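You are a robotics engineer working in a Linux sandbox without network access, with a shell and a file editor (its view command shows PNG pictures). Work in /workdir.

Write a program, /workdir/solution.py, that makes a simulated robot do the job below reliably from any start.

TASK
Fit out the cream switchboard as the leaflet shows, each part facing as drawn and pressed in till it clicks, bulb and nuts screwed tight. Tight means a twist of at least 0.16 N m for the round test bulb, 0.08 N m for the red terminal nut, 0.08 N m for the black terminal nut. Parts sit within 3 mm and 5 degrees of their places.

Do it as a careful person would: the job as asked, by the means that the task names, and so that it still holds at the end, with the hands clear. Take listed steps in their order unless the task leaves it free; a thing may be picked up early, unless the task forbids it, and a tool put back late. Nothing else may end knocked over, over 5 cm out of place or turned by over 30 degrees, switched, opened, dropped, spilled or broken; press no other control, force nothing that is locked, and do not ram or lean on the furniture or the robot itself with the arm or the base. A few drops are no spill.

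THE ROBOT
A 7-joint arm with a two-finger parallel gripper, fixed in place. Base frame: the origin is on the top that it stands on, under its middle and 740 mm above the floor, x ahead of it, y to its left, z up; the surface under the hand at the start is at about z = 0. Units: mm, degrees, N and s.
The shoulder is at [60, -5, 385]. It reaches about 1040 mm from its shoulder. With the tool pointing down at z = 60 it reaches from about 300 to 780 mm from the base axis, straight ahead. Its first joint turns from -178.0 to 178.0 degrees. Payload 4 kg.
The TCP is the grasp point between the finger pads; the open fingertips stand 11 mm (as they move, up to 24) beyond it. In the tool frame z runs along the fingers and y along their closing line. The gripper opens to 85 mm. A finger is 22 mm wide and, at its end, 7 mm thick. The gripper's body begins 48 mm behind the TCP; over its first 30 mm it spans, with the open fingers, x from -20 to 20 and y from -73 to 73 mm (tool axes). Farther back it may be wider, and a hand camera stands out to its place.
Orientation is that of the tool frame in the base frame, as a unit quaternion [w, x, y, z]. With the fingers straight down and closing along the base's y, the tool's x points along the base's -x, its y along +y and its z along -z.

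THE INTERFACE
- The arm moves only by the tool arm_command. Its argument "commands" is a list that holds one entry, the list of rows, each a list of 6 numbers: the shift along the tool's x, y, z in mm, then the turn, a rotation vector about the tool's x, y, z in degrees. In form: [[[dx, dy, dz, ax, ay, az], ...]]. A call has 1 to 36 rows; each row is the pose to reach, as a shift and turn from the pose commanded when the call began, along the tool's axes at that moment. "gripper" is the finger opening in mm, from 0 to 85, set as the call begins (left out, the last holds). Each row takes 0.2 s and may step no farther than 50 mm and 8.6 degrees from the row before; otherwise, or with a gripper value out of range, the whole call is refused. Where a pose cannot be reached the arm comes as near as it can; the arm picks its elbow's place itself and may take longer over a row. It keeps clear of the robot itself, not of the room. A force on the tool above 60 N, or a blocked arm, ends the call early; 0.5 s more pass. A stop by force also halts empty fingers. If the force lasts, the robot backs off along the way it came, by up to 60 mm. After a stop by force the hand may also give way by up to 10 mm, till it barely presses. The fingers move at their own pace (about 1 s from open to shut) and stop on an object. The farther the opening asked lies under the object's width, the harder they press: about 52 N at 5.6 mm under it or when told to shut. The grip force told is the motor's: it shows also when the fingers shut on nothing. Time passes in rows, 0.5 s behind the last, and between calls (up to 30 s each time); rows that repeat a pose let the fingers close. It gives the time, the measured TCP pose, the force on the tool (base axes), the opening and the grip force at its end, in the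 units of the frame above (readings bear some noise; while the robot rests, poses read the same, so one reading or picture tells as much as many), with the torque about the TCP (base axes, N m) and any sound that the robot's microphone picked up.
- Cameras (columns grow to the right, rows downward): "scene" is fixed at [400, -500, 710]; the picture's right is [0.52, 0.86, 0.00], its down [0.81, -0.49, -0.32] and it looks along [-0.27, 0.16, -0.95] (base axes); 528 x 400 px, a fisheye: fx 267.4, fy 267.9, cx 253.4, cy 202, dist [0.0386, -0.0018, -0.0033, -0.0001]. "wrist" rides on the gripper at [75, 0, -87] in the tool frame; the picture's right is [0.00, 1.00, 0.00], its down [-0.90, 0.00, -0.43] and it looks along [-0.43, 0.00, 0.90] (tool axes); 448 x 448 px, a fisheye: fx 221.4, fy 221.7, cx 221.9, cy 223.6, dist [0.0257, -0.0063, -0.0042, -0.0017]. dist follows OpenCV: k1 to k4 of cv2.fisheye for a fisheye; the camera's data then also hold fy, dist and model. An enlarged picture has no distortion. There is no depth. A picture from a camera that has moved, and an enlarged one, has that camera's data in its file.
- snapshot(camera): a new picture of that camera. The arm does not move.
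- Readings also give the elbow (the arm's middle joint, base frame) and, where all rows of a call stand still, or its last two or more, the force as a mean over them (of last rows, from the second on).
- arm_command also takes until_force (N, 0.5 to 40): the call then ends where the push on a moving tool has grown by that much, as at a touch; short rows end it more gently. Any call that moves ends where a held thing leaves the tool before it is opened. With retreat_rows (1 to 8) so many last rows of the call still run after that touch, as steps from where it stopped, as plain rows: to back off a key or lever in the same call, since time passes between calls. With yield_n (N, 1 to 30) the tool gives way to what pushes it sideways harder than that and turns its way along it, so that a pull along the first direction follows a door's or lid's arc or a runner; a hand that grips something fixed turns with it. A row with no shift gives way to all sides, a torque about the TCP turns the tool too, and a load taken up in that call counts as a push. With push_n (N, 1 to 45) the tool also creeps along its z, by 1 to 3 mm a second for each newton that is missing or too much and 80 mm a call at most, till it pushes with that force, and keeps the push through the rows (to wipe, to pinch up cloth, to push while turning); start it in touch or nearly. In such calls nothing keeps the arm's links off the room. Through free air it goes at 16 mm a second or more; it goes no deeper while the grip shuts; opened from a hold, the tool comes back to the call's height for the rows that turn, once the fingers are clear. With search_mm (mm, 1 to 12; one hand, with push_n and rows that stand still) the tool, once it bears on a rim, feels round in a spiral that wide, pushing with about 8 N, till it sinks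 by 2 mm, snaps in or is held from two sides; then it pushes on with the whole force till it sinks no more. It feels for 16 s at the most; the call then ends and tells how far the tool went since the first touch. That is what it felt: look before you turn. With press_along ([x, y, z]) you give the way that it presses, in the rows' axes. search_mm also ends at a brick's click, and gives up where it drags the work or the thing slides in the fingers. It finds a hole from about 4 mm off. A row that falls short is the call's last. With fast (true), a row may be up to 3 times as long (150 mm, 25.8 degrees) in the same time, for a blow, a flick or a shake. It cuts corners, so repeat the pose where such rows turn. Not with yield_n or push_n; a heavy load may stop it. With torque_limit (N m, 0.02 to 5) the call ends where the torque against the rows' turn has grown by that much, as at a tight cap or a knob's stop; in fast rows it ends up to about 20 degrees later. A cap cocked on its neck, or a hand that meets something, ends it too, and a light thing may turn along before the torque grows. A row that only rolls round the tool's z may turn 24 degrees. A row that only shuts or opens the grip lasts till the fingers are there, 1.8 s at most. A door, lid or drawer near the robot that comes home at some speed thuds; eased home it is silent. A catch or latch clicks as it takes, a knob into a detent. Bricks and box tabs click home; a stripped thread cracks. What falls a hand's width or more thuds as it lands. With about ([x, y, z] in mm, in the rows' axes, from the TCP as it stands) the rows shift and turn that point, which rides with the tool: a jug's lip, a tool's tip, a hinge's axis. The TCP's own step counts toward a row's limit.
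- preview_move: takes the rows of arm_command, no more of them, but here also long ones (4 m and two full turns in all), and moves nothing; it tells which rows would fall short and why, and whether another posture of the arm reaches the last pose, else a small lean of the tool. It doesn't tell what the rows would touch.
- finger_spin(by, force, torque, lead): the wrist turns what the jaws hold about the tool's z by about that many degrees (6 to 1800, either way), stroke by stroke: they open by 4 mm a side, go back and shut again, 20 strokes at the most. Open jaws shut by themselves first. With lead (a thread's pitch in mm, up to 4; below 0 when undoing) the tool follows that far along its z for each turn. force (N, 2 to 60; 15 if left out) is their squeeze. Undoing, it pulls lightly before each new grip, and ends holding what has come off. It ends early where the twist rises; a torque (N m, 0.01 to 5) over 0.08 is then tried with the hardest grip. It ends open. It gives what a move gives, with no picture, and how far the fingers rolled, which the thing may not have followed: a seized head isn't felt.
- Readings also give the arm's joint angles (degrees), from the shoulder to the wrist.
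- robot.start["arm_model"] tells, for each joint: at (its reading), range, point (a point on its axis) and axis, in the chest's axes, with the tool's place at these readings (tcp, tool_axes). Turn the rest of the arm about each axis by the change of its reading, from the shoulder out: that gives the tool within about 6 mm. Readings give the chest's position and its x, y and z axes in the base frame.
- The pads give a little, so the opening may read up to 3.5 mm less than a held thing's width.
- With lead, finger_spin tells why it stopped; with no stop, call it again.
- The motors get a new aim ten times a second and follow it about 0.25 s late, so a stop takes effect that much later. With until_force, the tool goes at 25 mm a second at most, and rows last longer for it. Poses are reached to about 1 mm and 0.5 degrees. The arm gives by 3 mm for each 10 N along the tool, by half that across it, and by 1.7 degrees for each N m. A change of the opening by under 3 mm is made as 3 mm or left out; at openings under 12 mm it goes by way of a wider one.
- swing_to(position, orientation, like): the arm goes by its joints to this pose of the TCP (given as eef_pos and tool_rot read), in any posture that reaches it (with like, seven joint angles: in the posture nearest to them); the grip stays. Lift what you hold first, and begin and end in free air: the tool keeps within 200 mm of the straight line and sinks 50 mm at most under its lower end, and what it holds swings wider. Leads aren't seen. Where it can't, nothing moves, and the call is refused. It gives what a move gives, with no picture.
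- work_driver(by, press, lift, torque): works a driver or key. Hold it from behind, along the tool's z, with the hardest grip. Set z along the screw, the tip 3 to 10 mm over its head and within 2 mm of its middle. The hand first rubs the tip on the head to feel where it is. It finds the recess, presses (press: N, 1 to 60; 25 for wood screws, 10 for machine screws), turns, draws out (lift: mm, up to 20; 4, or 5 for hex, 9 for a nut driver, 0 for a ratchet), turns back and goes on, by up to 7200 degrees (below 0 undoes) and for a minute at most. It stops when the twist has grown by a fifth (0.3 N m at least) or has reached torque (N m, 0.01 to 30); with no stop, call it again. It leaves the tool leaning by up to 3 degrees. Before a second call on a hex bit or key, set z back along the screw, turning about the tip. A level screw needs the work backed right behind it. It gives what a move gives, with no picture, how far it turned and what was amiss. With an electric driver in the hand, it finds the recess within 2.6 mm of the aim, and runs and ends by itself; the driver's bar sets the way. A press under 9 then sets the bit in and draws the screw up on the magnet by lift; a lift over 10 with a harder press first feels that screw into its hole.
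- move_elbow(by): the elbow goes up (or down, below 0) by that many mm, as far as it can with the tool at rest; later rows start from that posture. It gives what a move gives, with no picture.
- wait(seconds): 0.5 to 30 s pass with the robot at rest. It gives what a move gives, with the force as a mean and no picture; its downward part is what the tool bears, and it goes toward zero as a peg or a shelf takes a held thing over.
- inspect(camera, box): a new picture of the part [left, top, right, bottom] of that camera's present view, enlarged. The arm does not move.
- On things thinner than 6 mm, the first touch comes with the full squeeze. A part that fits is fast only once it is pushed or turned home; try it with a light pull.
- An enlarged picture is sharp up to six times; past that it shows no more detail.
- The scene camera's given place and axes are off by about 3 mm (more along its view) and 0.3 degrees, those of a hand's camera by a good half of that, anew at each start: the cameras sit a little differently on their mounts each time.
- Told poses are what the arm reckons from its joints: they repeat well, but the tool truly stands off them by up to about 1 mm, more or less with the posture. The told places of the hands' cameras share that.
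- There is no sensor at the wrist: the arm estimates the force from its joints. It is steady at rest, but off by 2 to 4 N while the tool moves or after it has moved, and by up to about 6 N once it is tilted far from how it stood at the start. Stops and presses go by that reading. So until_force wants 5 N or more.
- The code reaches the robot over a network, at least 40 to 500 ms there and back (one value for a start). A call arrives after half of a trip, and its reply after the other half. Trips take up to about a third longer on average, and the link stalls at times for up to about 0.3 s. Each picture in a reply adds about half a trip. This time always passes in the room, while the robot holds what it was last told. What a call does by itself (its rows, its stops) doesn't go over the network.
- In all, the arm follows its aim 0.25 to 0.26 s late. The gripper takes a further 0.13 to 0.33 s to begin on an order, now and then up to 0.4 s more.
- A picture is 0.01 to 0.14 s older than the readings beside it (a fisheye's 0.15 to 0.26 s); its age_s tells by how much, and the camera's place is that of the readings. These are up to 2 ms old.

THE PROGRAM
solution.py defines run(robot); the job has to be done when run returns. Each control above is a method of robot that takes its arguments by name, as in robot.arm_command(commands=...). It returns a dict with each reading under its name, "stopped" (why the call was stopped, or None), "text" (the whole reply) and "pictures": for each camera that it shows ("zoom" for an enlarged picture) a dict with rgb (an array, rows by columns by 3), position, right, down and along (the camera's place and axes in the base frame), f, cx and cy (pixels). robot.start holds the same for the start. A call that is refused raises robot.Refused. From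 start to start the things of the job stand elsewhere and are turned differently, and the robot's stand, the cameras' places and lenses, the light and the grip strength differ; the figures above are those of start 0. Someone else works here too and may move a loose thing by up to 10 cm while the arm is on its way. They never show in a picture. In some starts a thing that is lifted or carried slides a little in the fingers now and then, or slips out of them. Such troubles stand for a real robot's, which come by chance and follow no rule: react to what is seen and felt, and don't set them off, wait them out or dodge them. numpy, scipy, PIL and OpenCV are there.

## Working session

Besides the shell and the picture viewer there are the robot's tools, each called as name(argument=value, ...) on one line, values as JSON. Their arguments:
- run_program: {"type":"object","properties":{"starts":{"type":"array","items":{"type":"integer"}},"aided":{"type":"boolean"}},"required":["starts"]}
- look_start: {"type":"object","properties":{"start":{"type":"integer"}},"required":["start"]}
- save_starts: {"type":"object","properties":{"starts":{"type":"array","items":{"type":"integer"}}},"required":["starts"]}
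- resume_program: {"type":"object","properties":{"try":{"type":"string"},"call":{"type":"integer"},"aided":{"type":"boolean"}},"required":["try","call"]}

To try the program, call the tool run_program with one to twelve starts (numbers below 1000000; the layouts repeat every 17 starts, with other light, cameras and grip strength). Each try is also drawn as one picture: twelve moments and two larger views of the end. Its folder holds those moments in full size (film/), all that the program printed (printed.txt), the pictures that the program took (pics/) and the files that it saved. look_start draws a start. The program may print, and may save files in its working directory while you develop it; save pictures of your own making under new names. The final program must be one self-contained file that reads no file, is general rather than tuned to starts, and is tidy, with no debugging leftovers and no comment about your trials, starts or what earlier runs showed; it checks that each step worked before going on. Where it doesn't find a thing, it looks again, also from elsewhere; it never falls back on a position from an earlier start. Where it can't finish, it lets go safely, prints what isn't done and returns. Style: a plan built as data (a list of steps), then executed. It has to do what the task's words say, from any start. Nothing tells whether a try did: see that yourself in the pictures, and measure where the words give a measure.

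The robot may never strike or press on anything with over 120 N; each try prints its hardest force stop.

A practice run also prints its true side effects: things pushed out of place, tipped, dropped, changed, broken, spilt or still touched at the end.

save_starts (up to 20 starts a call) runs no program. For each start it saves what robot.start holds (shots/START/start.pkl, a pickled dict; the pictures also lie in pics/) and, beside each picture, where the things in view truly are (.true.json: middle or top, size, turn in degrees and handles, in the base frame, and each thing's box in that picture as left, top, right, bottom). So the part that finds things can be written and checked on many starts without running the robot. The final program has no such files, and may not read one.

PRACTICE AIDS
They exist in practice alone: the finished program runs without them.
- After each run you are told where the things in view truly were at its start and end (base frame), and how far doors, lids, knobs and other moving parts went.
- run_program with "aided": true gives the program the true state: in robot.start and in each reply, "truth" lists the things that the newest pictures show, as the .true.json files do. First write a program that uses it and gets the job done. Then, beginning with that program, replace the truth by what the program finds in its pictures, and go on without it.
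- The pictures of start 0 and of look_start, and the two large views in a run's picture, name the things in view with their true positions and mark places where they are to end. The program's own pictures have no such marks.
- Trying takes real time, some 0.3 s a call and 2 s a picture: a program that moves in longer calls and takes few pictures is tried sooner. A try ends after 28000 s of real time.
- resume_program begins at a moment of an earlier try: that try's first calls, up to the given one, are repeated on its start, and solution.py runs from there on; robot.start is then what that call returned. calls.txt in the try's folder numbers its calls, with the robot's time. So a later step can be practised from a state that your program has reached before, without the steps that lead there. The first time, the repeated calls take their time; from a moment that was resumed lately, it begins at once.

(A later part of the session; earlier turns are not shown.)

View /workdir/tmp/g0.png

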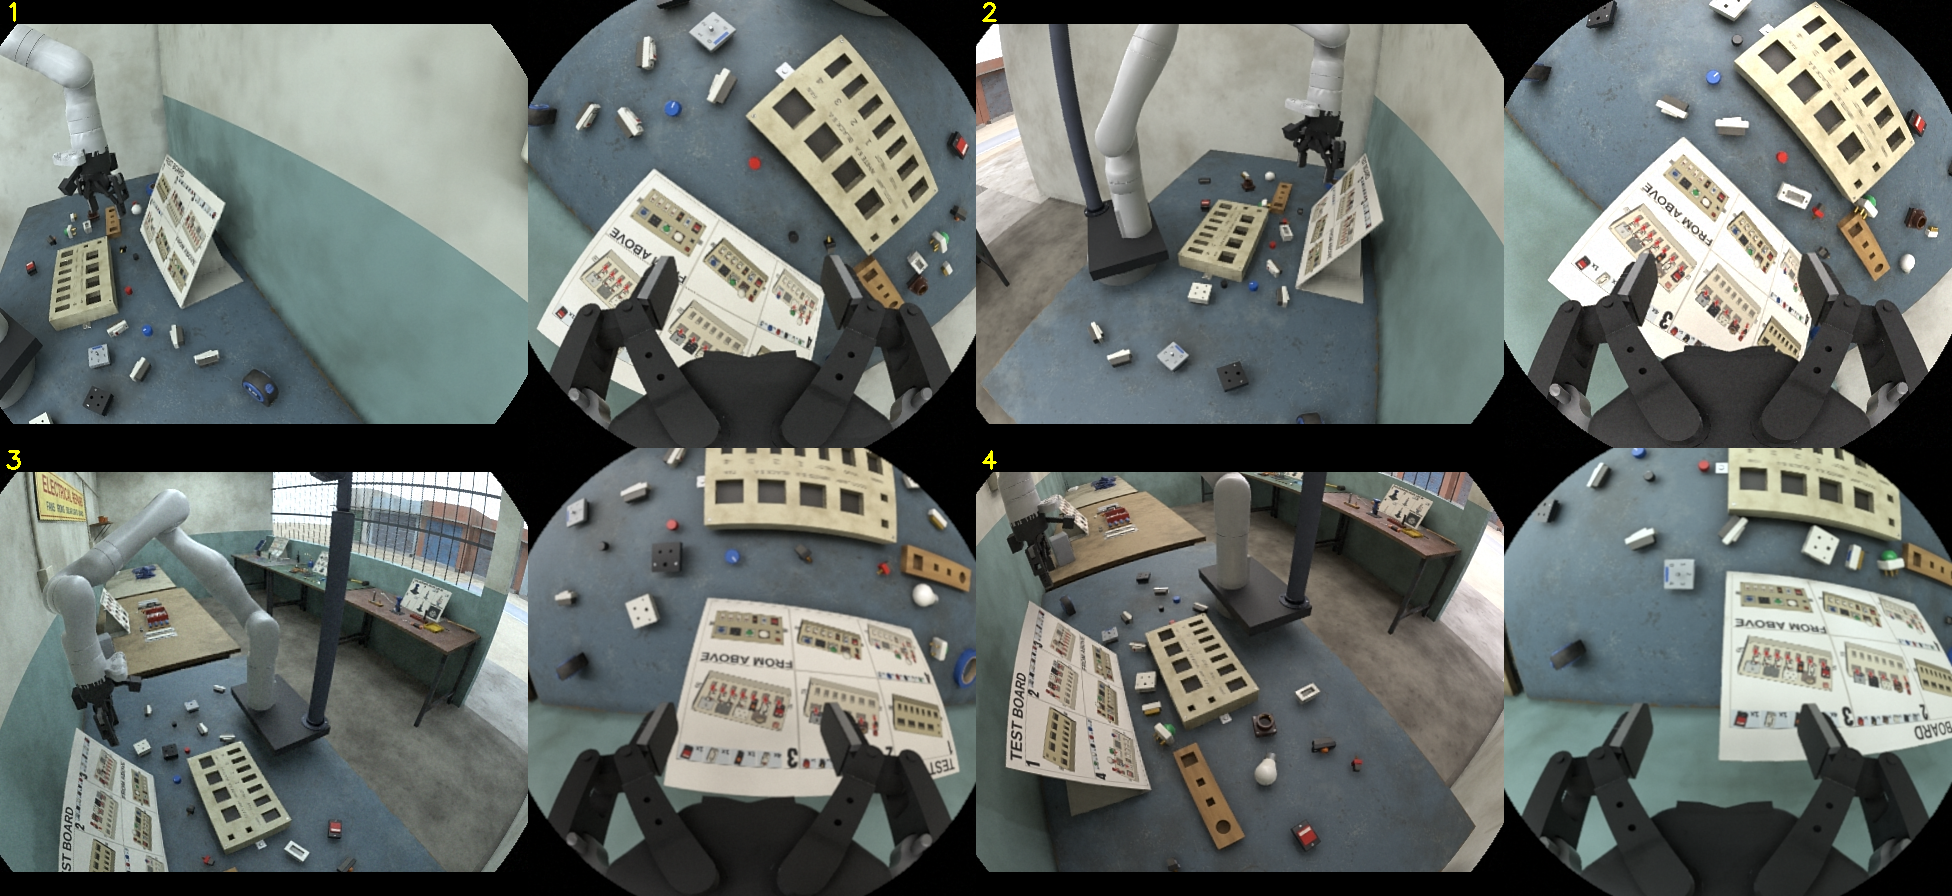

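View /workdir/tmp/g1.png

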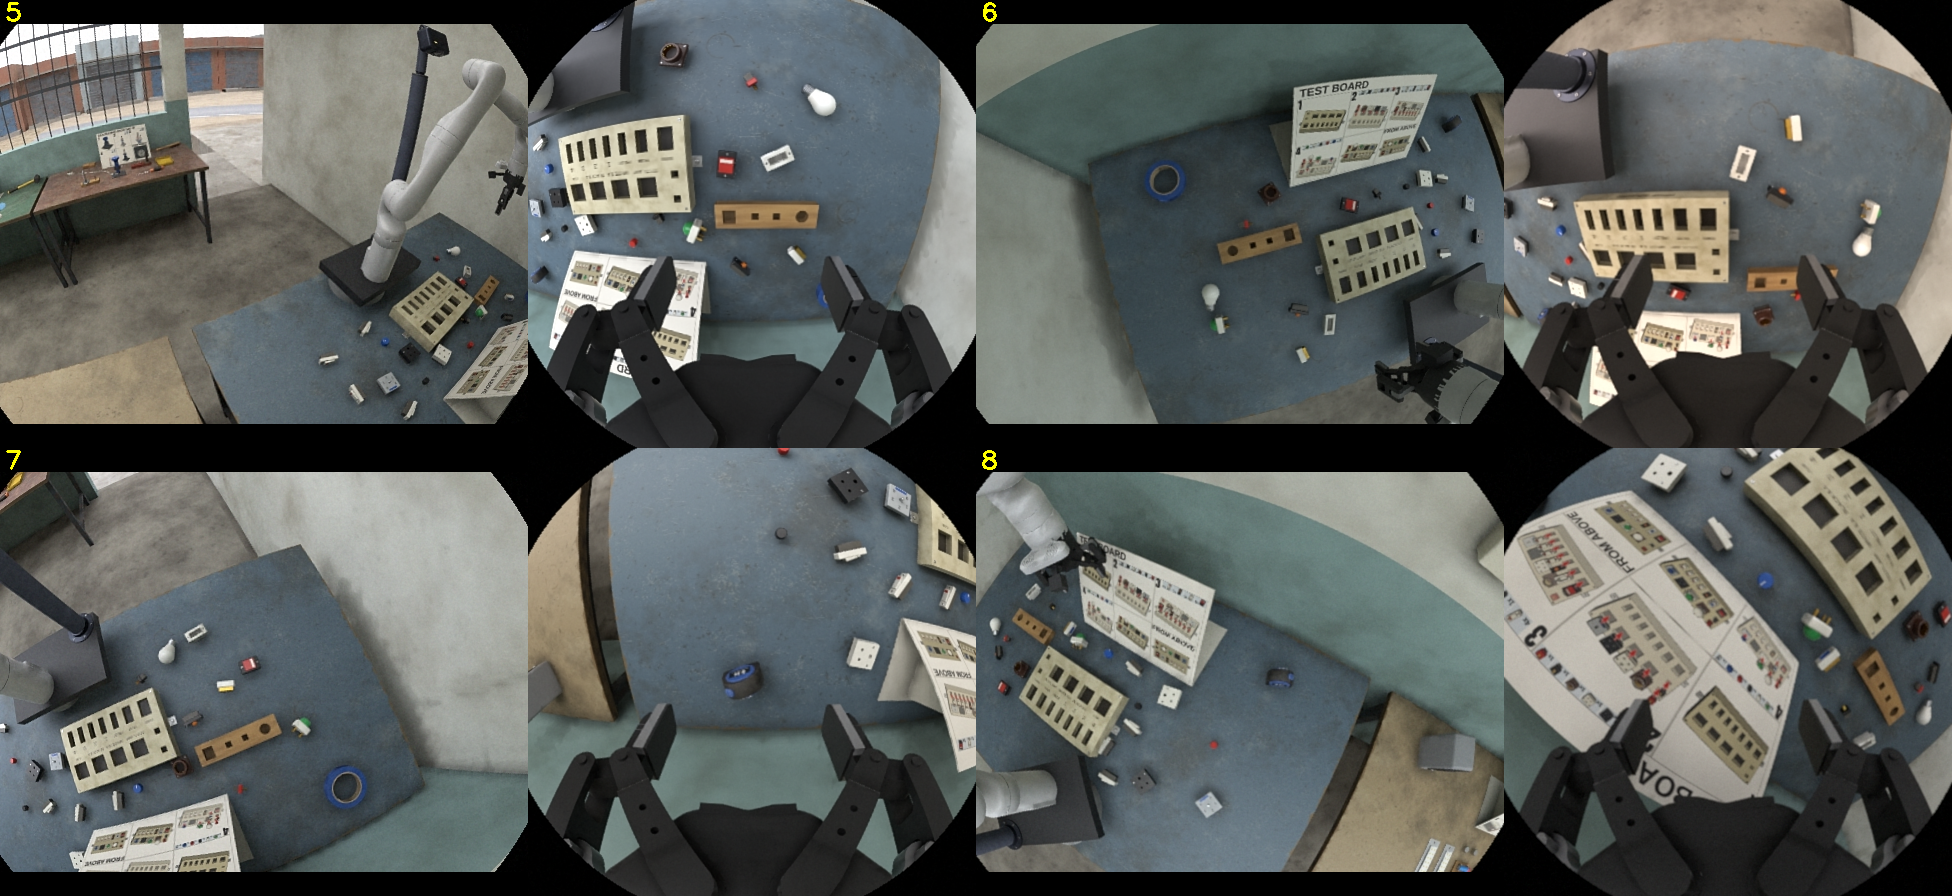

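View /workdir/tmp/g2.png

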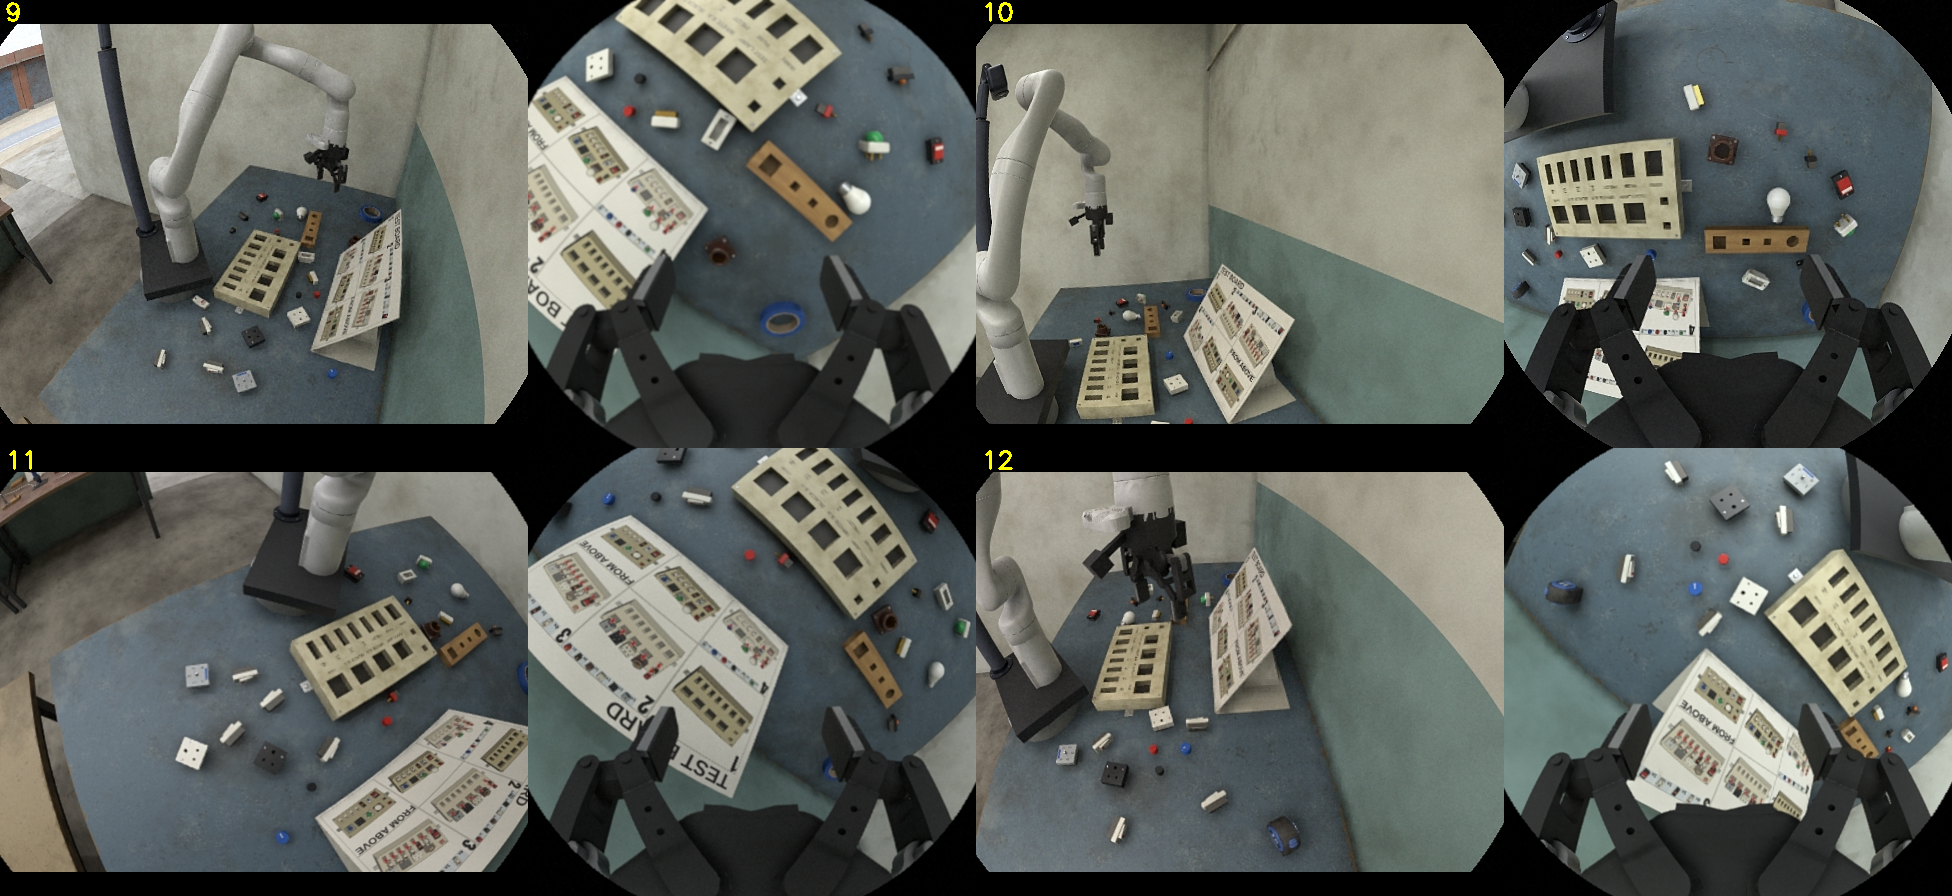

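View /workdir/tmp/g3.png

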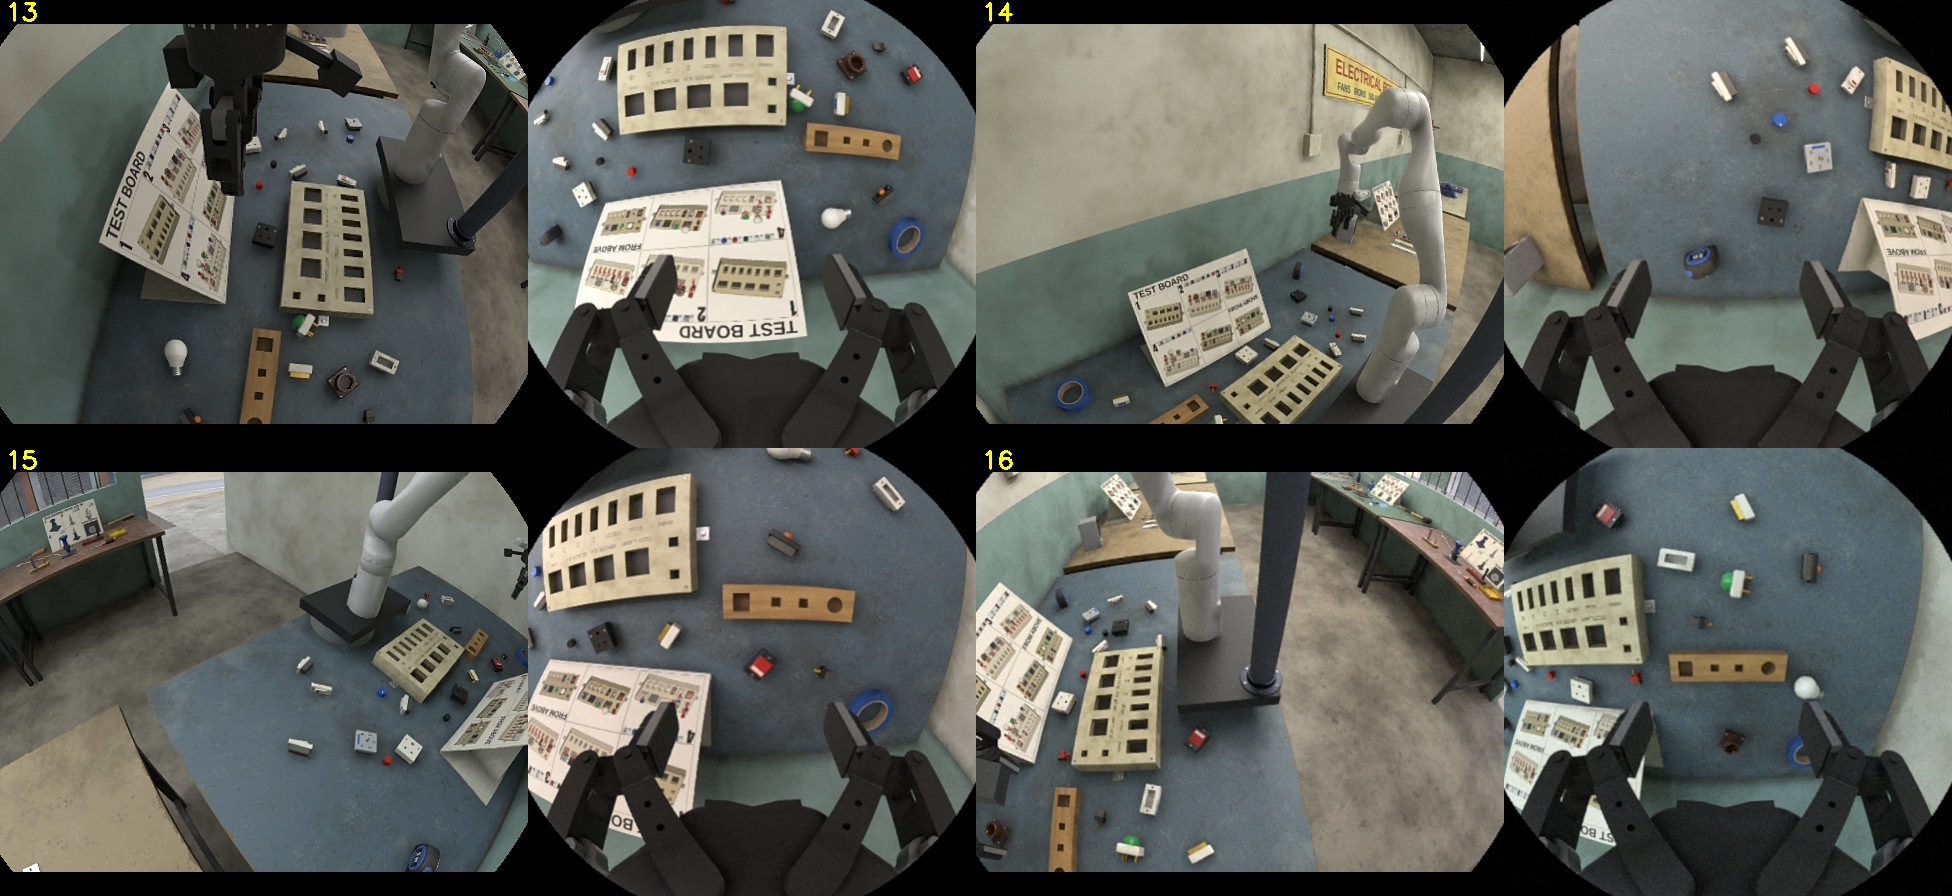

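```bash
mkdir -p /workdir/dev && cd /workdir && cat > dev/lib0.py <<'EOF'
import numpy as np, pickle, time, os, sys
from scipy.spatial.transform import Rotation as Rot
def qR(q): return Rot.from_quat([q[1],q[2],q[3],q[0]]).as_matrix()
def Rq(R):
    q=Rot.from_matrix(R).as_quat(); return [float(q[3]),float(q[0]),float(q[1]),float(q[2])]
def Rz(a): return Rot.from_euler('z',a,degrees=True).as_matrix()
def Ry(a): return Rot.from_euler('y',a,degrees=True).as_matrix()
def Rx(a): return Rot.from_euler('x',a,degrees=True).as_matrix()
DOWN=np.diag([-1.,1,-1])
class A:
    def __init__(s,robot):
        s.r=robot; s.last=robot.start; s.n=0
    @property
    def p(s): return np.array(s.last['eef_pos'],float)
    @property
    def R(s): return qR(s.last['tool_rot'])
    def rows(s,p,R,step=45,ast=8):
        d=s.R.T@(np.array(p,float)-s.p); w=Rot.from_matrix(s.R.T@R).as_rotvec(degrees=True)
        n=int(max(1,np.ceil(np.linalg.norm(d)/step),np.ceil(np.linalg.norm(w)/ast)))
        return [[float(x) for x in np.r_[d*k/n,w*k/n]] for k in range(1,n+1)]
    def go(s,p,R,step=45,ast=8,**k):
        rows=s.rows(p,R,step,ast)
        t=time.time()
        s.last=s.r.arm_command(commands=[rows[:36]],**k)
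        print('go',np.round(p,1),'->',s.last['eef_pos'],s.last['stopped'],s.last['joint angles'],'real %.1f'%(time.time()-t),'t',s.last['t'])
        if len(rows)>36 and not s.last['stopped']: return s.go(p,R,step,ast,**k)
        return s.last
    def save(s,name,pic,extra=None):
        pickle.dump(dict(pic=dict(pic),p=s.p,R=s.R,extra=extra),open(name+'.pkl','wb'))
    def zoom(s,name,box,cam='wrist'):
        t=time.time()
        r=s.r.inspect(camera=cam,box=[int(b) for b in box])
        z=r['pictures']['zoom']
        print('zoom',name,z['rgb'].shape,z['f'],z['cx'],z['cy'],'real %.1f'%(time.time()-t))
        s.save(name,z,r.get('truth'))
        return r
EOF
cat > dev/e1.py <<'EOF'
def run(robot):
    a=A(robot)
    print(os.getcwd(), sys.version, os.cpu_count())
    print(robot.start.keys())
    print(robot.start.get('truth'))
    print([x for x in dir(robot) if not x.startswith('_')])
    r=a.go([480,130,330],DOWN@Ry(-10))
    print(r['text']); print(r.keys(), type(r['pictures']), list(r['pictures'].keys()))
    r=robot.snapshot(camera='wrist'); print(r['text'], r.keys())
    a.save('leaf',r['pictures']['wrist'])
    r=a.zoom('z0',[70,90,380,300]); print(r['text'], r.keys()); print({k:v for k,v in r['pictures']['zoom'].items() if k!='rgb'})
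    for i,(x,y) in enumerate([(110,130),(190,130),(270,130),(110,190),(190,190),(270,190)]):
        a.zoom('z%d'%(i+1),[x-10,y-10,x+90,y+80])
    r=a.go([400,130,260],DOWN)
    a.zoom('board',[80,20,370,260])
EOF
cat dev/lib0.py dev/e1.py > solution.py
```

```text
(no output)
```

run_program(starts=[0], aided=true)

```text
start 0: the program ran to its end; ended at 3 s after 11 calls; force stops 0; side effects: none; picture: runs/003_start0/film.png
truly, at the start (base frame, mm): red terminal middle [421.0, 619.0, 10.0], turned -23.0 degrees; black terminal middle [517.0, 466.0, 10.0], turned 70.0 degrees; bulb holder middle [127.0, 333.0, 22.0], turned -67.0 degrees; white socket middle [418.0, -5.0, 15.0], turned -150.0 degrees; black socket middle [316.0, -193.0, 15.0], turned -28.0 degrees; fan regulator middle [391.0, -324.0, 19.0], turned -37.0 degrees; main switch middle [433.0, 176.0, 16.0], turned 74.0 degrees; fuse base middle [276.0, 591.0, 14.0], turned -38.0 degrees; pilot lamp middle [440.0, 248.0, 12.0], turned 22.0 degrees; piano switch middle [348.0, -103.0, 12.0], turned -119.0 degrees; piano switch middle [252.0, -111.0, 12.0], turned 29.0 degrees; piano switch middle [170.0, -121.0, 16.0], turned -123.0 degrees; piano switch middle [154.0, -218.0, 12.0], turned 95.0 degrees; fuse carrier middle [201.0, 428.0, 10.0], turned -33.0 degrees; regulator knob middle [414.0, -117.0, 9.0], turned 40.0 degrees; red terminal nut middle [518.0, -183.0, 10.0], turned 167.0 degrees
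truly, at the end (base frame, mm): red terminal middle [421.0, 619.0, 10.0], turned -23.0 degrees; black terminal middle [517.0, 466.0, 10.0], turned 70.0 degrees; bulb holder middle [127.0, 333.0, 22.0], turned -67.0 degrees; white socket middle [418.0, -5.0, 15.0], turned -150.0 degrees; black socket middle [316.0, -193.0, 15.0], turned -28.0 degrees; fan regulator middle [391.0, -324.0, 19.0], turned -37.0 degrees; main switch middle [433.0, 176.0, 16.0], turned 74.0 degrees; fuse base middle [276.0, 591.0, 14.0], turned -38.0 degrees; pilot lamp middle [440.0, 248.0, 12.0], turned 22.0 degrees; piano switch middle [348.0, -103.0, 12.0], turned -119.0 degrees; piano switch middle [252.0, -111.0, 12.0], turned 29.0 degrees; piano switch middle [170.0, -121.0, 16.0], turned -123.0 degrees; piano switch middle [154.0, -218.0, 12.0], turned 95.0 degrees; fuse carrier middle [201.0, 428.0, 10.0], turned -33.0 degrees; regulator knob middle [414.0, -117.0, 9.0], turned 40.0 degrees; red terminal nut middle [518.0, -183.0, 10.0], turned 167.0 degrees
.0, 'tilt': 90, 'foot_top_z': [0.0, 23.0]}, {'name': 'piano switch', 'centre': [170.0, -121.0, 16.0], 'size': [23.0, 54.0, 31.0], 'yaw': -123.0, 'tilt': 0, 'foot_top_z': [0.0, 31.0]}, {'name': 'piano switch', 'centre': [154.0, -218.0, 12.0], 'size': [23.0, 54.0, 31.0], 'yaw': 95.0, 'tilt': 90, 'foot_top_z': [0.0, 23.0]}, {'name': 'fuse carrier', 'centre': [201.0, 428.0, 10.0], 'size': [20.0, 46.0, 27.0], 'yaw': -33.0, 'tilt': 90, 'foot_top_z': [0.0, 20.0]}, {'name': 'regulator knob', 'centre': [414.0, -117.0, 9.0], 'size': [25.0, 24.0, 17.0], 'yaw': 40.0, 'tilt': 0, 'foot_top_z': [0.0, 17.0]}, {'name': 'red terminal nut', 'centre': [518.0, -183.0, 10.0], 'size': [19.0, 18.0, 19.0], 'yaw': 167.0, 'tilt': 0, 'foot_top_z': [0.0, 19.0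]}]
['Refused', 'start']
go [480 130 330] -> [479.6, 129.8, 329.9] None [-9.9, 20.2, -38.6, 102.7, 20.7, 53.8, 142.9] real 0.4 t 0.9
t: 0.9
eef_pos: [479.6, 129.8, 329.9]
tool_rot: [0.086, -0.001, 0.996, 0.002]
wrist_force: [0.3, -0.1, 0.0]
torque: [0.04, 0.09, -0.11]
finger_gap: 85.1
finger_force: 0.2
joint angles: [-9.9, 20.2, -38.6, 102.7, 20.7, 53.8, 142.9]
elbow: [198.0, -30.8, 780.8]
joints allow a turn about the tool's z of: [360.0, -70.0]
chest position: [0.0, 0.1, 384.9]
chest axes: [[1.0, 0.0, 0.0], [0.0, 1.0, 0.0], [0.0, 0.0, 1.0]]
dict_keys(['stopped', 'text', 't', 'eef_pos', 'tool_rot', 'wrist_force', 'torque', 'finger_gap', 'finger_force', 'joint angles', 'elbow', "joints allow a turn about the tool's z of", 'chest position', 'chest axes', 'truth', 'pictures']) <class 'dict'> []
taken dict_keys(['stopped', 'text', 'taken', 'truth', 'pictures'])
zoom z0 (448, 448, 3) 229.1 217.1 271.6 real 0.5
1.03 times; it has an f, cx and cy of its own dict_keys(['stopped', 'text', '1.03 times; it has an f, cx and cy of its own', 'truth', 'pictures'])
{'position': array([390.4, 129.4, 403.9]), 'right': array([ 3.e-04,  1.e+00, -4.e-04]), 'down': array([0.8146, 0.    , 0.5801]), 'along': array([ 5.801e-01, -5.000e-04, -8.146e-01]), 'f': 229.1, 'cx': 217.1, 'cy': 271.6, 'age_s': 0.191}
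zoom z1 (448, 448, 3) 797.1 526.8 472.1 real 0.4
zoom z2 (448, 448, 3) 906.8 186.4 484.7 real 0.4
zoom z3 (448, 448, 3) 743.7 -129.7 463.2 real 0.4
zoom z4 (448, 448, 3) 862.5 533.3 217.4 real 0.4
zoom z5 (448, 448, 3) 960.6 186.4 217.4 real 0.3
zoom z6 (448, 448, 3) 814.6 -141.5 217.7 real 0.4
go [400 130 260] -> [400.9, 130.6, 260.0] None [-8.6, 23.6, -38.9, 113.3, 19.4, 49.4, 139.3] real 0.5 t 2.9
zoom board (448, 448, 3) 136.0 156.1 291.5 real 0.4
```

```bash
cd /workdir && ls -R runs/003_start0 | head -60; head -c 600 runs/003_start0/printed.txt; cat runs/003_start0/calls.txt | cut -c1-300
```

```text
runs/003_start0:
board.pkl
calls.txt
film
film.png
leaf.pkl
pics
printed.txt
solution.py
z0.pkl
z1.pkl
z2.pkl
z3.pkl
z4.pkl
z5.pkl
z6.pkl

runs/003_start0/film:
00_0s.png
01_0s.png
02_0s.png
03_0s.png
04_0s.png
05_0s.png
06_3s.png
07_3s.png
08_3s.png
09_3s.png
10_3s.png
11_3s.png

runs/003_start0/pics:
000_scene.json
000_scene.png
000_wrist.json
000_wrist.png
002_wrist.json
002_wrist.png
003_zoom.json
003_zoom.png
004_zoom.json
004_zoom.png
005_zoom.json
005_zoom.png
006_zoom.json
006_zoom.png
007_zoom.json
007_zoom.png
008_zoom.json
008_zoom.png
009_zoom.json
009_zoom.png
011_zoom.json
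011_zoom.png
/workdir/runs/003_start0 3.13.15 (main, Aug  5 2026, 12:25:43) [GCC 15.3.0] 2
dict_keys(['stopped', 'text', 't', 'eef_pos', 'tool_rot', 'wrist_force', 'torque', 'finger_gap', 'finger_force', 'joint angles', 'elbow', 'chest position', 'chest axes', 'truth', 'pictures', 'arm_model'])
[{'name': 'red terminal', 'centre': [421.0, 619.0, 10.0], 'size': [20.0, 20.0, 36.0], 'yaw': -23.0, 'tilt': 90, 'foot_top_z': [0.0, 20.0]}, {'name': 'black terminal', 'centre': [517.0, 466.0, 10.0], 'size': [20.0, 20.0, 36.0], 'yaw': 70.0, 'tilt': 90, 'foot_top_z': [0.0, 20.0]}, {'name': 'bulb holder', 'centre': [121 0.9 s arm_command
2 1.0 s snapshot
3 1.1 s inspect
4 1.2 s inspect
5 1.3 s inspect
6 1.4 s inspect
7 1.4 s inspect
8 1.5 s inspect
9 1.6 s inspect
10 2.9 s arm_command
11 3.0 s inspect
```

```bash
cd /workdir && cat > dev/mont.py <<'EOF'
import sys,cv2,pickle,numpy as np
def load(f):
    if f.endswith('.pkl'): return np.ascontiguousarray(pickle.load(open(f,'rb'))['pic']['rgb'][:,:,::-1])
    return cv2.imread(f)
def mont(files,out,cols=3,scale=1.0,rot=False,label=True):
    ims=[]
    for f in files:
        im=load(f)
        if rot: im=np.ascontiguousarray(im[::-1,::-1])
        im=cv2.resize(im,None,fx=scale,fy=scale,interpolation=cv2.INTER_CUBIC if scale>=1 else cv2.INTER_AREA)
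        if label: cv2.putText(im,f.split('/')[-1].rsplit('.',1)[0],(3,14),0,0.45,(0,255,255),1)
        ims.append(im)
    H=max(i.shape[0] for i in ims); W=max(i.shape[1] for i in ims)
    ims=[cv2.copyMakeBorder(i,0,H-i.shape[0],0,W-i.shape[1],cv2.BORDER_CONSTANT) for i in ims]
    while len(ims)%cols: ims.append(np.zeros_like(ims[0]))
    cv2.imwrite(out,np.vstack([np.hstack(ims[i:i+cols]) for i in range(0,len(ims),cols)]))
if __name__=='__main__':
    out,cols,scale=sys.argv[1],int(sys.argv[2]),float(sys.argv[3])
    mont(sys.argv[4:],out,cols,abs(scale),scale<0)
EOF
R=runs/003_start0; python3 dev/mont.py tmp/a.png 3 -1.4 $R/z6.pkl $R/z5.pkl $R/z4.pkl $R/z3.pkl $R/z2.pkl $R/z1.pkl
```

```text
(no output)
```

View /workdir/tmp/a.png

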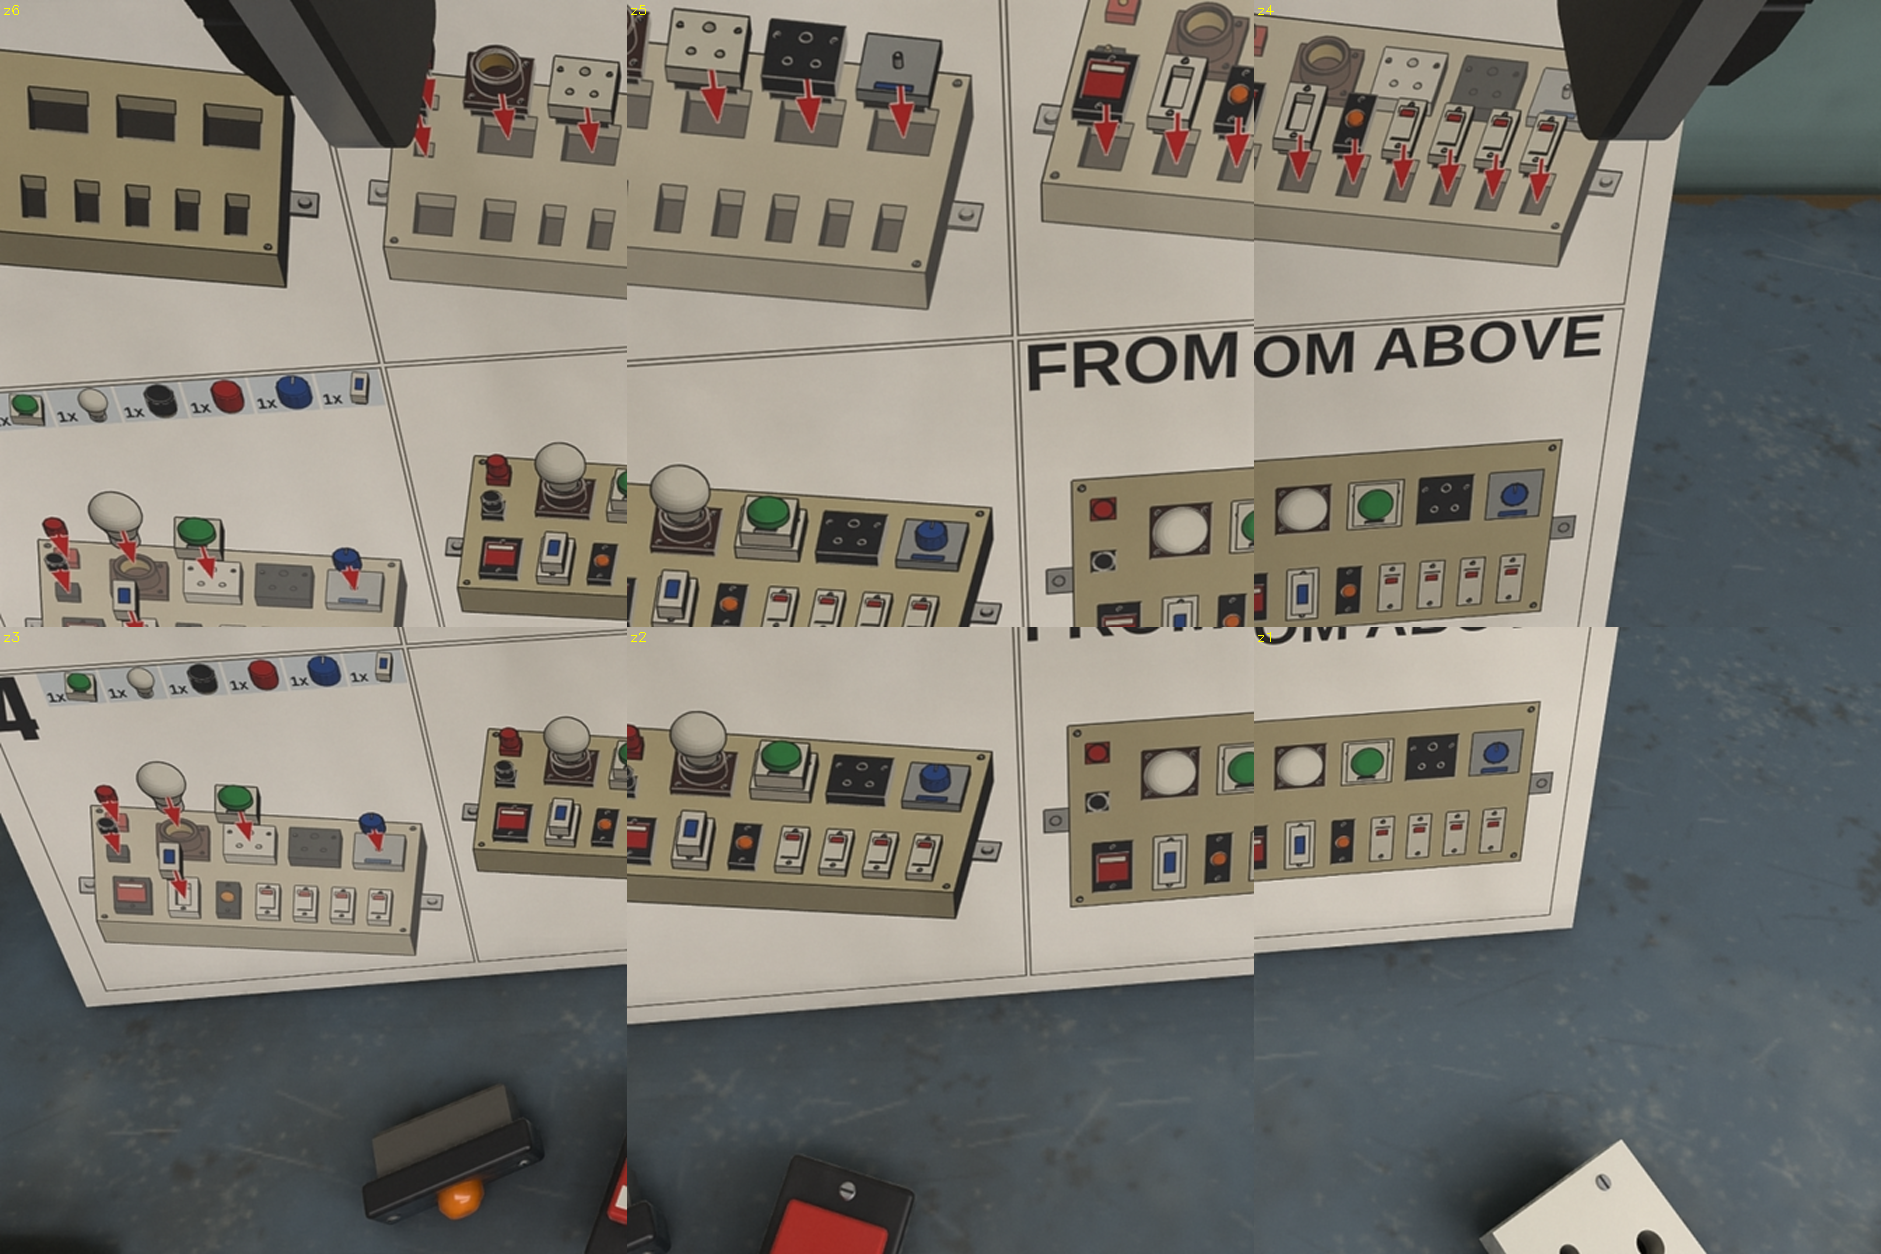

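```bash
cd /workdir && cat >> dev/lib0.py <<'EOF'
def fish(cam,P):
    P=np.atleast_2d(P)-cam['position']
    x,y,z=P@cam['right'],P@cam['down'],P@cam['along']
    if 'dist' not in cam: return np.c_[cam['cx']+cam['f']*x/z,cam['cy']+cam['f']*y/z]
    r=np.hypot(x,y); th=np.arctan2(r,z); k=cam['dist']
    td=th*(1+k[0]*th**2+k[1]*th**4+k[2]*th**6+k[3]*th**8)
    return np.c_[cam['cx']+cam['f']*td*x/np.maximum(r,1e-9),cam['cy']+cam['fy']*td*y/np.maximum(r,1e-9)]
def _init(s):
    w=s.r.start['pictures']['wrist']; R=qR(s.r.start['tool_rot']); p=np.array(s.r.start['eef_pos'])
    s.mount={k:R.T@(w[k]-(p if k=='position' else 0)) for k in ('position','right','down','along')}
    s.lens={k:w[k] for k in ('f','fy','cx','cy','dist')}
def _cam(s):
    c={k:s.R@v+(s.p if k=='position' else 0) for k,v in s.mount.items()}; c.update(s.lens); return c
def _zat(s,name,P,rad):
    c=s.cam(); P=np.array(P,float); uv=fish(c,P)[0]; h=max(rad*c['f']/np.linalg.norm(P-c['position']),12)
    return s.zoom(name,np.clip([uv[0]-h,uv[1]-h,uv[0]+h,uv[1]+h],0,447))
A.init=_init; A.cam=_cam; A.zat=_zat
def lookpose(P,yaw,dist,pitch=0):
    """tool pose whose camera stands dist from P, P seen 25 deg above the axis (straight along tool z)"""
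    R=Rz(yaw)@DOWN@Ry(pitch)
    return np.array(P,float)-R@(np.array([75,0,-87.])+np.array([0,0,dist])),R
EOF
cat > dev/e2.py <<'EOF'
def run(robot):
    a=A(robot); a.init()
    T=robot.start['truth']
    r=a.go([440,130,330],DOWN@Ry(-30),gripper=85)
    r=robot.snapshot(camera='wrist'); a.save('leaf',r['pictures']['wrist'])
    a.zoom('leafz',[70,40,380,280])
    r=a.go([470,130,250],DOWN@Ry(-40))
    r=robot.snapshot(camera='wrist'); a.save('leaf2',r['pictures']['wrist'])
    a.zoom('leafz2',[70,40,380,280])
    r=a.go([470,130,330],DOWN@Ry(-40))
    r=robot.snapshot(camera='wrist'); a.save('leaf3',r['pictures']['wrist'])
    a.zoom('leafz3',[70,40,380,280])
    a.go([400,130,300],DOWN)
    p,R=lookpose([270,130,40],0,300,10); a.go(p,R)
    r=robot.snapshot(camera='wrist'); a.save('boardf',r['pictures']['wrist'])
    a.zat('board',[270,130,40],200)
    for i,(x,y) in enumerate([(x,y) for x in (230,320) for y in (20,130,240)]):
        a.zat('board%d'%i,[x,y,40],65)
    extra=[('green',[250,372,15]),('bulb',[310,465,20]),('bnut',[435,-200,10]),('rack',[410,440,20])]
    for i,(n,c) in enumerate([(t['name'].replace(' ','_'),t['centre']) for t in T]+extra):
        yaw=np.degrees(np.arctan2(c[1],c[0]))*0.5
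        p,R=lookpose(c,yaw,260); a.go(p,R)
        a.zat('p%02d_%s'%(i,n),c,130 if n=='rack' else 48)
EOF
cat dev/lib0.py dev/e2.py > solution.py
python3 - <<'EOF'
import pickle,numpy as np,cv2
s=pickle.load(open('/workdir/shots/0/start.pkl','rb')); c=s['pictures']['wrist']
K=np.array([[c['f'],0,c['cx']],[0,c['fy'],c['cy']],[0,0,1]])
for n,(u,v),z in [('green',(890,92),15),('bulb',(1045,205),20),('bnut',(145,434),10),('rack',(1040,340),20),('b1',(310,297),40),('b2',(850,272),40),('b3',(320,32),40),('leafL',(340,532),0),('leafR',(946,482),0),('tape',(1196,657),20),('meas',(60,652),20)]:
    d=cv2.fisheye.undistortPoints(np.array([[[u/3,v/3]]],float),K,c['dist'])[0,0]
    d=d[0]*c['right']+d[1]*c['down']+c['along']; print(n,np.round(c['position']+d*(z-c['position'][2])/d[2]))
EOF
```

```text
green [230. 344.  15.]
bulb [291. 451.  20.]
bnut [ 430. -194.   10.]
rack [386. 450.  20.]
b1 [363. -14.  40.]
b2 [363. 310.  40.]
b3 [170. -14.  40.]
leafL [525. -29.   0.]
leafR [492. 397.   0.]
tape [613. 661.  20.]
meas [ 607. -365.   20.]
```

```bash
cd /workdir && sed -i "s/extra=\[.*/extra=[('green',[230,344,15]),('bulb',[291,451,20]),('bnut',[430,-194,10]),('rack',[386,450,20])]/; s/270,130,40/266,148,40/g; s/(230,320) for y in (20,130,240)/(220,315) for y in (38,148,258)/" dev/e2.py && cat dev/lib0.py dev/e2.py > solution.py
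```

```text
(no output)
```

run_program(starts=[0], aided=true)

```text
start 0: the program crashed; ended at 46 s after 47 calls; force stops 0; side effects: none; picture: runs/004_start0/film.png
truly, at the start (base frame, mm): red terminal middle [421.0, 619.0, 10.0], turned -23.0 degrees; black terminal middle [517.0, 466.0, 10.0], turned 70.0 degrees; bulb holder middle [127.0, 333.0, 22.0], turned -67.0 degrees; white socket middle [418.0, -5.0, 15.0], turned -150.0 degrees; black socket middle [316.0, -193.0, 15.0], turned -28.0 degrees; fan regulator middle [391.0, -324.0, 19.0], turned -37.0 degrees; main switch middle [433.0, 176.0, 16.0], turned 74.0 degrees; fuse base middle [276.0, 591.0, 14.0], turned -38.0 degrees; pilot lamp middle [440.0, 248.0, 12.0], turned 22.0 degrees; piano switch middle [348.0, -103.0, 12.0], turned -119.0 degrees; piano switch middle [252.0, -111.0, 12.0], turned 29.0 degrees; piano switch middle [170.0, -121.0, 16.0], turned -123.0 degrees; piano switch middle [154.0, -218.0, 12.0], turned 95.0 degrees; fuse carrier middle [201.0, 428.0, 10.0], turned -33.0 degrees; regulator knob middle [414.0, -117.0, 9.0], turned 40.0 degrees; red terminal nut middle [518.0, -183.0, 10.0], turned 167.0 degrees
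truly, at the end (base frame, mm): red terminal middle [421.0, 619.0, 10.0], turned -23.0 degrees; black terminal middle [517.0, 466.0, 10.0], turned 70.0 degrees; bulb holder middle [127.0, 333.0, 22.0], turned -67.0 degrees; white socket middle [418.0, -5.0, 15.0], turned -150.0 degrees; black socket middle [316.0, -193.0, 15.0], turned -28.0 degrees; fan regulator middle [391.0, -324.0, 19.0], turned -37.0 degrees; main switch middle [433.0, 176.0, 16.0], turned 74.0 degrees; fuse base middle [276.0, 591.0, 14.0], turned -38.0 degrees; pilot lamp middle [440.0, 248.0, 12.0], turned 22.0 degrees; piano switch middle [348.0, -103.0, 12.0], turned -119.0 degrees; piano switch middle [252.0, -111.0, 12.0], turned 29.0 degrees; piano switch middle [170.0, -121.0, 16.0], turned -123.0 degrees; piano switch middle [154.0, -218.0, 12.0], turned 95.0 degrees; fuse carrier middle [201.0, 428.0, 10.0], turned -33.0 degrees; regulator knob middle [414.0, -117.0, 9.0], turned 40.0 degrees; red terminal nut middle [518.0, -183.0, 10.0], turned 167.0 degrees
0.7 711.4 real 0.7
go [ 461.6 -349.4  192. ] -> [461.8, -349.8, 191.8] None [-66.3, 52.7, -47.7, 83.6, 41.3, 62.6, 170.5] real 0.5 t 25.1
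zoom p05_fan_regulator (448, 448, 3) 975.1 225.8 711.4 real 0.4
go [506.6 190.4 189. ] -> [506.6, 189.3, 186.3] None [-5.9, 49.4, -49.9, 94.9, 44.1, 57.4, 131.6] real 1.4 t 29.1
zoom p06_main_switch (448, 448, 3) 958.3 215.5 706.9 real 0.7
go [339.3 631.3 187. ] -> [339.5, 630.8, 187.7] None [55.0, 71.0, -47.7, 35.8, 44.7, 83.6, 131.8] real 1.3 t 32.7
zoom p07_fuse_base (448, 448, 3) 970.2 223.3 714.6 real 0.4
go [512.5 267.  185. ] -> [511.4, 268.7, 185.2] None [3.9, 53.6, -50.4, 85.9, 44.7, 62.2, 130.3] real 1.2 t 35.9
zoom p08_pilot_lamp (448, 448, 3) 963.0 228.5 703.2 real 0.7
go [ 422.2 -113.8  185. ] -> [421.4, -114.1, 184.1] None [-52.2, 40.0, -50.7, 115.8, 44.0, 45.6, 146.9] real 1.0 t 38.5
zoom p09_piano_switch (448, 448, 3) 964.2 223.3 703.5 real 0.4
go [ 325.4 -126.4  185. ] -> [326.8, -126.9, 184.8] None [-63.7, 32.2, -51.8, 130.6, 44.7, 36.9, 146.5] real 0.7 t 40.5
zoom p10_piano_switch (448, 448, 3) 964.2 218.3 717.4 real 0.4
go [ 241.4 -143.8  189. ] -> [240.9, -142.8, 188.9] None [-81.3, 25.5, -54.4, 141.3, 43.4, 30.2, 152.4] real 0.4 t 41.6
zoom p11_piano_switch (448, 448, 3) 959.4 233.7 707.2 real 0.6
go [ 220.6 -252.5  185. ] -> [220.6, -253.0, 185.0] None [-97.4, 34.0, -54.3, 129.4, 45.8, 39.2, 162.2] real 0.5 t 43.0
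zoom p12_piano_switch (448, 448, 3) 964.2 225.7 703.5 real 0.4
go [264.3 468.2 183. ] -> [230.9, -112.9, 184.3] None [-87.5, 48.1, -85.8, 144.9, 64.7, 55.0, 116.7] real 1.3 t 46.1
Traceback (most recent call last):
  File "solution.py", line 80, in run
    a.zat('p%02d_%s'%(i,n),c,130 if n=='rack' else 48)
    ~~~~~^^^^^^^^^^^^^^^^^^^^^^^^^^^^^^^^^^^^^^^^^^^^^
  File "solution.py", line 52, in _zat
    return s.zoom(name,np.clip([uv[0]-h,uv[1]-h,uv[0]+h,uv[1]+h],0,447))
           ~~~~~~^^^^^^^^^^^^^^^^^^^^^^^^^^^^^^^^^^^^^^^^^^^^^^^^^^^^^^^
  File "solution.py", line 32, in zoom
    r=s.r.inspect(camera=cam,box=[int(b) for b in box])
Refused: the box must be [left, top, right, bottom]
```

```bash
cd /workdir && R=runs/004_start0; python3 dev/mont.py tmp/a.png 3 -1.4 $R/leaf*.pkl; python3 dev/mont.py tmp/b.png 4 -1.05 $R/board*.pkl;  python3 dev/mont.py tmp/c.png 5 0.85 $R/p[0-9]*.pkl; grep ^go $R/printed.txt
```

```text
go [440 130 330] -> [439.5, 129.8, 329.3] None [-7.1, 5.4, -39.2, 127.1, 41.6, 28.5, 115.2] real 0.6 t 1.5
go [470 130 250] -> [470.7, 129.8, 250.2] None [6.3, 22.6, -31.2, 139.2, 114.9, 34.7, 39.3] real 0.9 t 3.9
go [470 130 330] -> [469.5, 129.9, 330.7] None [4.9, 7.1, -29.1, 132.3, 77.2, 24.6, 79.0] real 0.5 t 5.4
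go [400 130 300] -> [400.1, 130.7, 299.8] None [-18.9, 22.8, -52.5, 109.7, 21.3, 57.3, 137.1] real 0.7 t 7.6
go [376.8 148.  236.7] -> [376.2, 147.8, 236.4] None [-11.2, 34.5, -48.3, 108.9, 23.3, 58.2, 131.9] real 0.4 t 8.7
go [487.3 654.1 183. ] -> [475.2, 590.5, 190.0] None [53.9, 80.9, -38.2, 2.3, 37.0, 98.0, 148.5] real 1.5 t 13.0
go [587.  492.9 183. ] -> [588.3, 492.8, 183.3] None [40.0, 77.9, -36.2, 12.0, 35.2, 92.3, 154.1] real 0.7 t 14.8
go [188.8 375.5 195. ] -> [187.3, 376.0, 194.6] None [41.0, 37.7, -44.6, 111.7, 37.0, 46.2, 107.9] real 1.1 t 18.0
go [493.   -5.4 188. ] -> [493.3, -4.1, 186.2] None [-26.8, 40.1, -39.3, 105.6, 33.7, 46.4, 149.9] real 1.3 t 21.6
go [ 388.2 -213.3  188. ] -> [388.0, -213.1, 189.6] None [-62.9, 37.2, -43.4, 113.4, 37.0, 44.2, 161.6] real 0.7 t 23.6
go [ 461.6 -349.4  192. ] -> [461.8, -349.8, 191.8] None [-66.3, 52.7, -47.7, 83.6, 41.3, 62.6, 170.5] real 0.5 t 25.1
go [506.6 190.4 189. ] -> [506.6, 189.3, 186.3] None [-5.9, 49.4, -49.9, 94.9, 44.1, 57.4, 131.6] real 1.4 t 29.1
go [339.3 631.3 187. ] -> [339.5, 630.8, 187.7] None [55.0, 71.0, -47.7, 35.8, 44.7, 83.6, 131.8] real 1.3 t 32.7
go [512.5 267.  185. ] -> [511.4, 268.7, 185.2] None [3.9, 53.6, -50.4, 85.9, 44.7, 62.2, 130.3] real 1.2 t 35.9
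go [ 422.2 -113.8  185. ] -> [421.4, -114.1, 184.1] None [-52.2, 40.0, -50.7, 115.8, 44.0, 45.6, 146.9] real 1.0 t 38.5
go [ 325.4 -126.4  185. ] -> [326.8, -126.9, 184.8] None [-63.7, 32.2, -51.8, 130.6, 44.7, 36.9, 146.5] real 0.7 t 40.5
go [ 241.4 -143.8  189. ] -> [240.9, -142.8, 188.9] None [-81.3, 25.5, -54.4, 141.3, 43.4, 30.2, 152.4] real 0.4 t 41.6
go [ 220.6 -252.5  185. ] -> [220.6, -253.0, 185.0] None [-97.4, 34.0, -54.3, 129.4, 45.8, 39.2, 162.2] real 0.5 t 43.0
go [264.3 468.2 183. ] -> [230.9, -112.9, 184.3] None [-87.5, 48.1, -85.8, 144.9, 64.7, 55.0, 116.7] real 1.3 t 46.1
```

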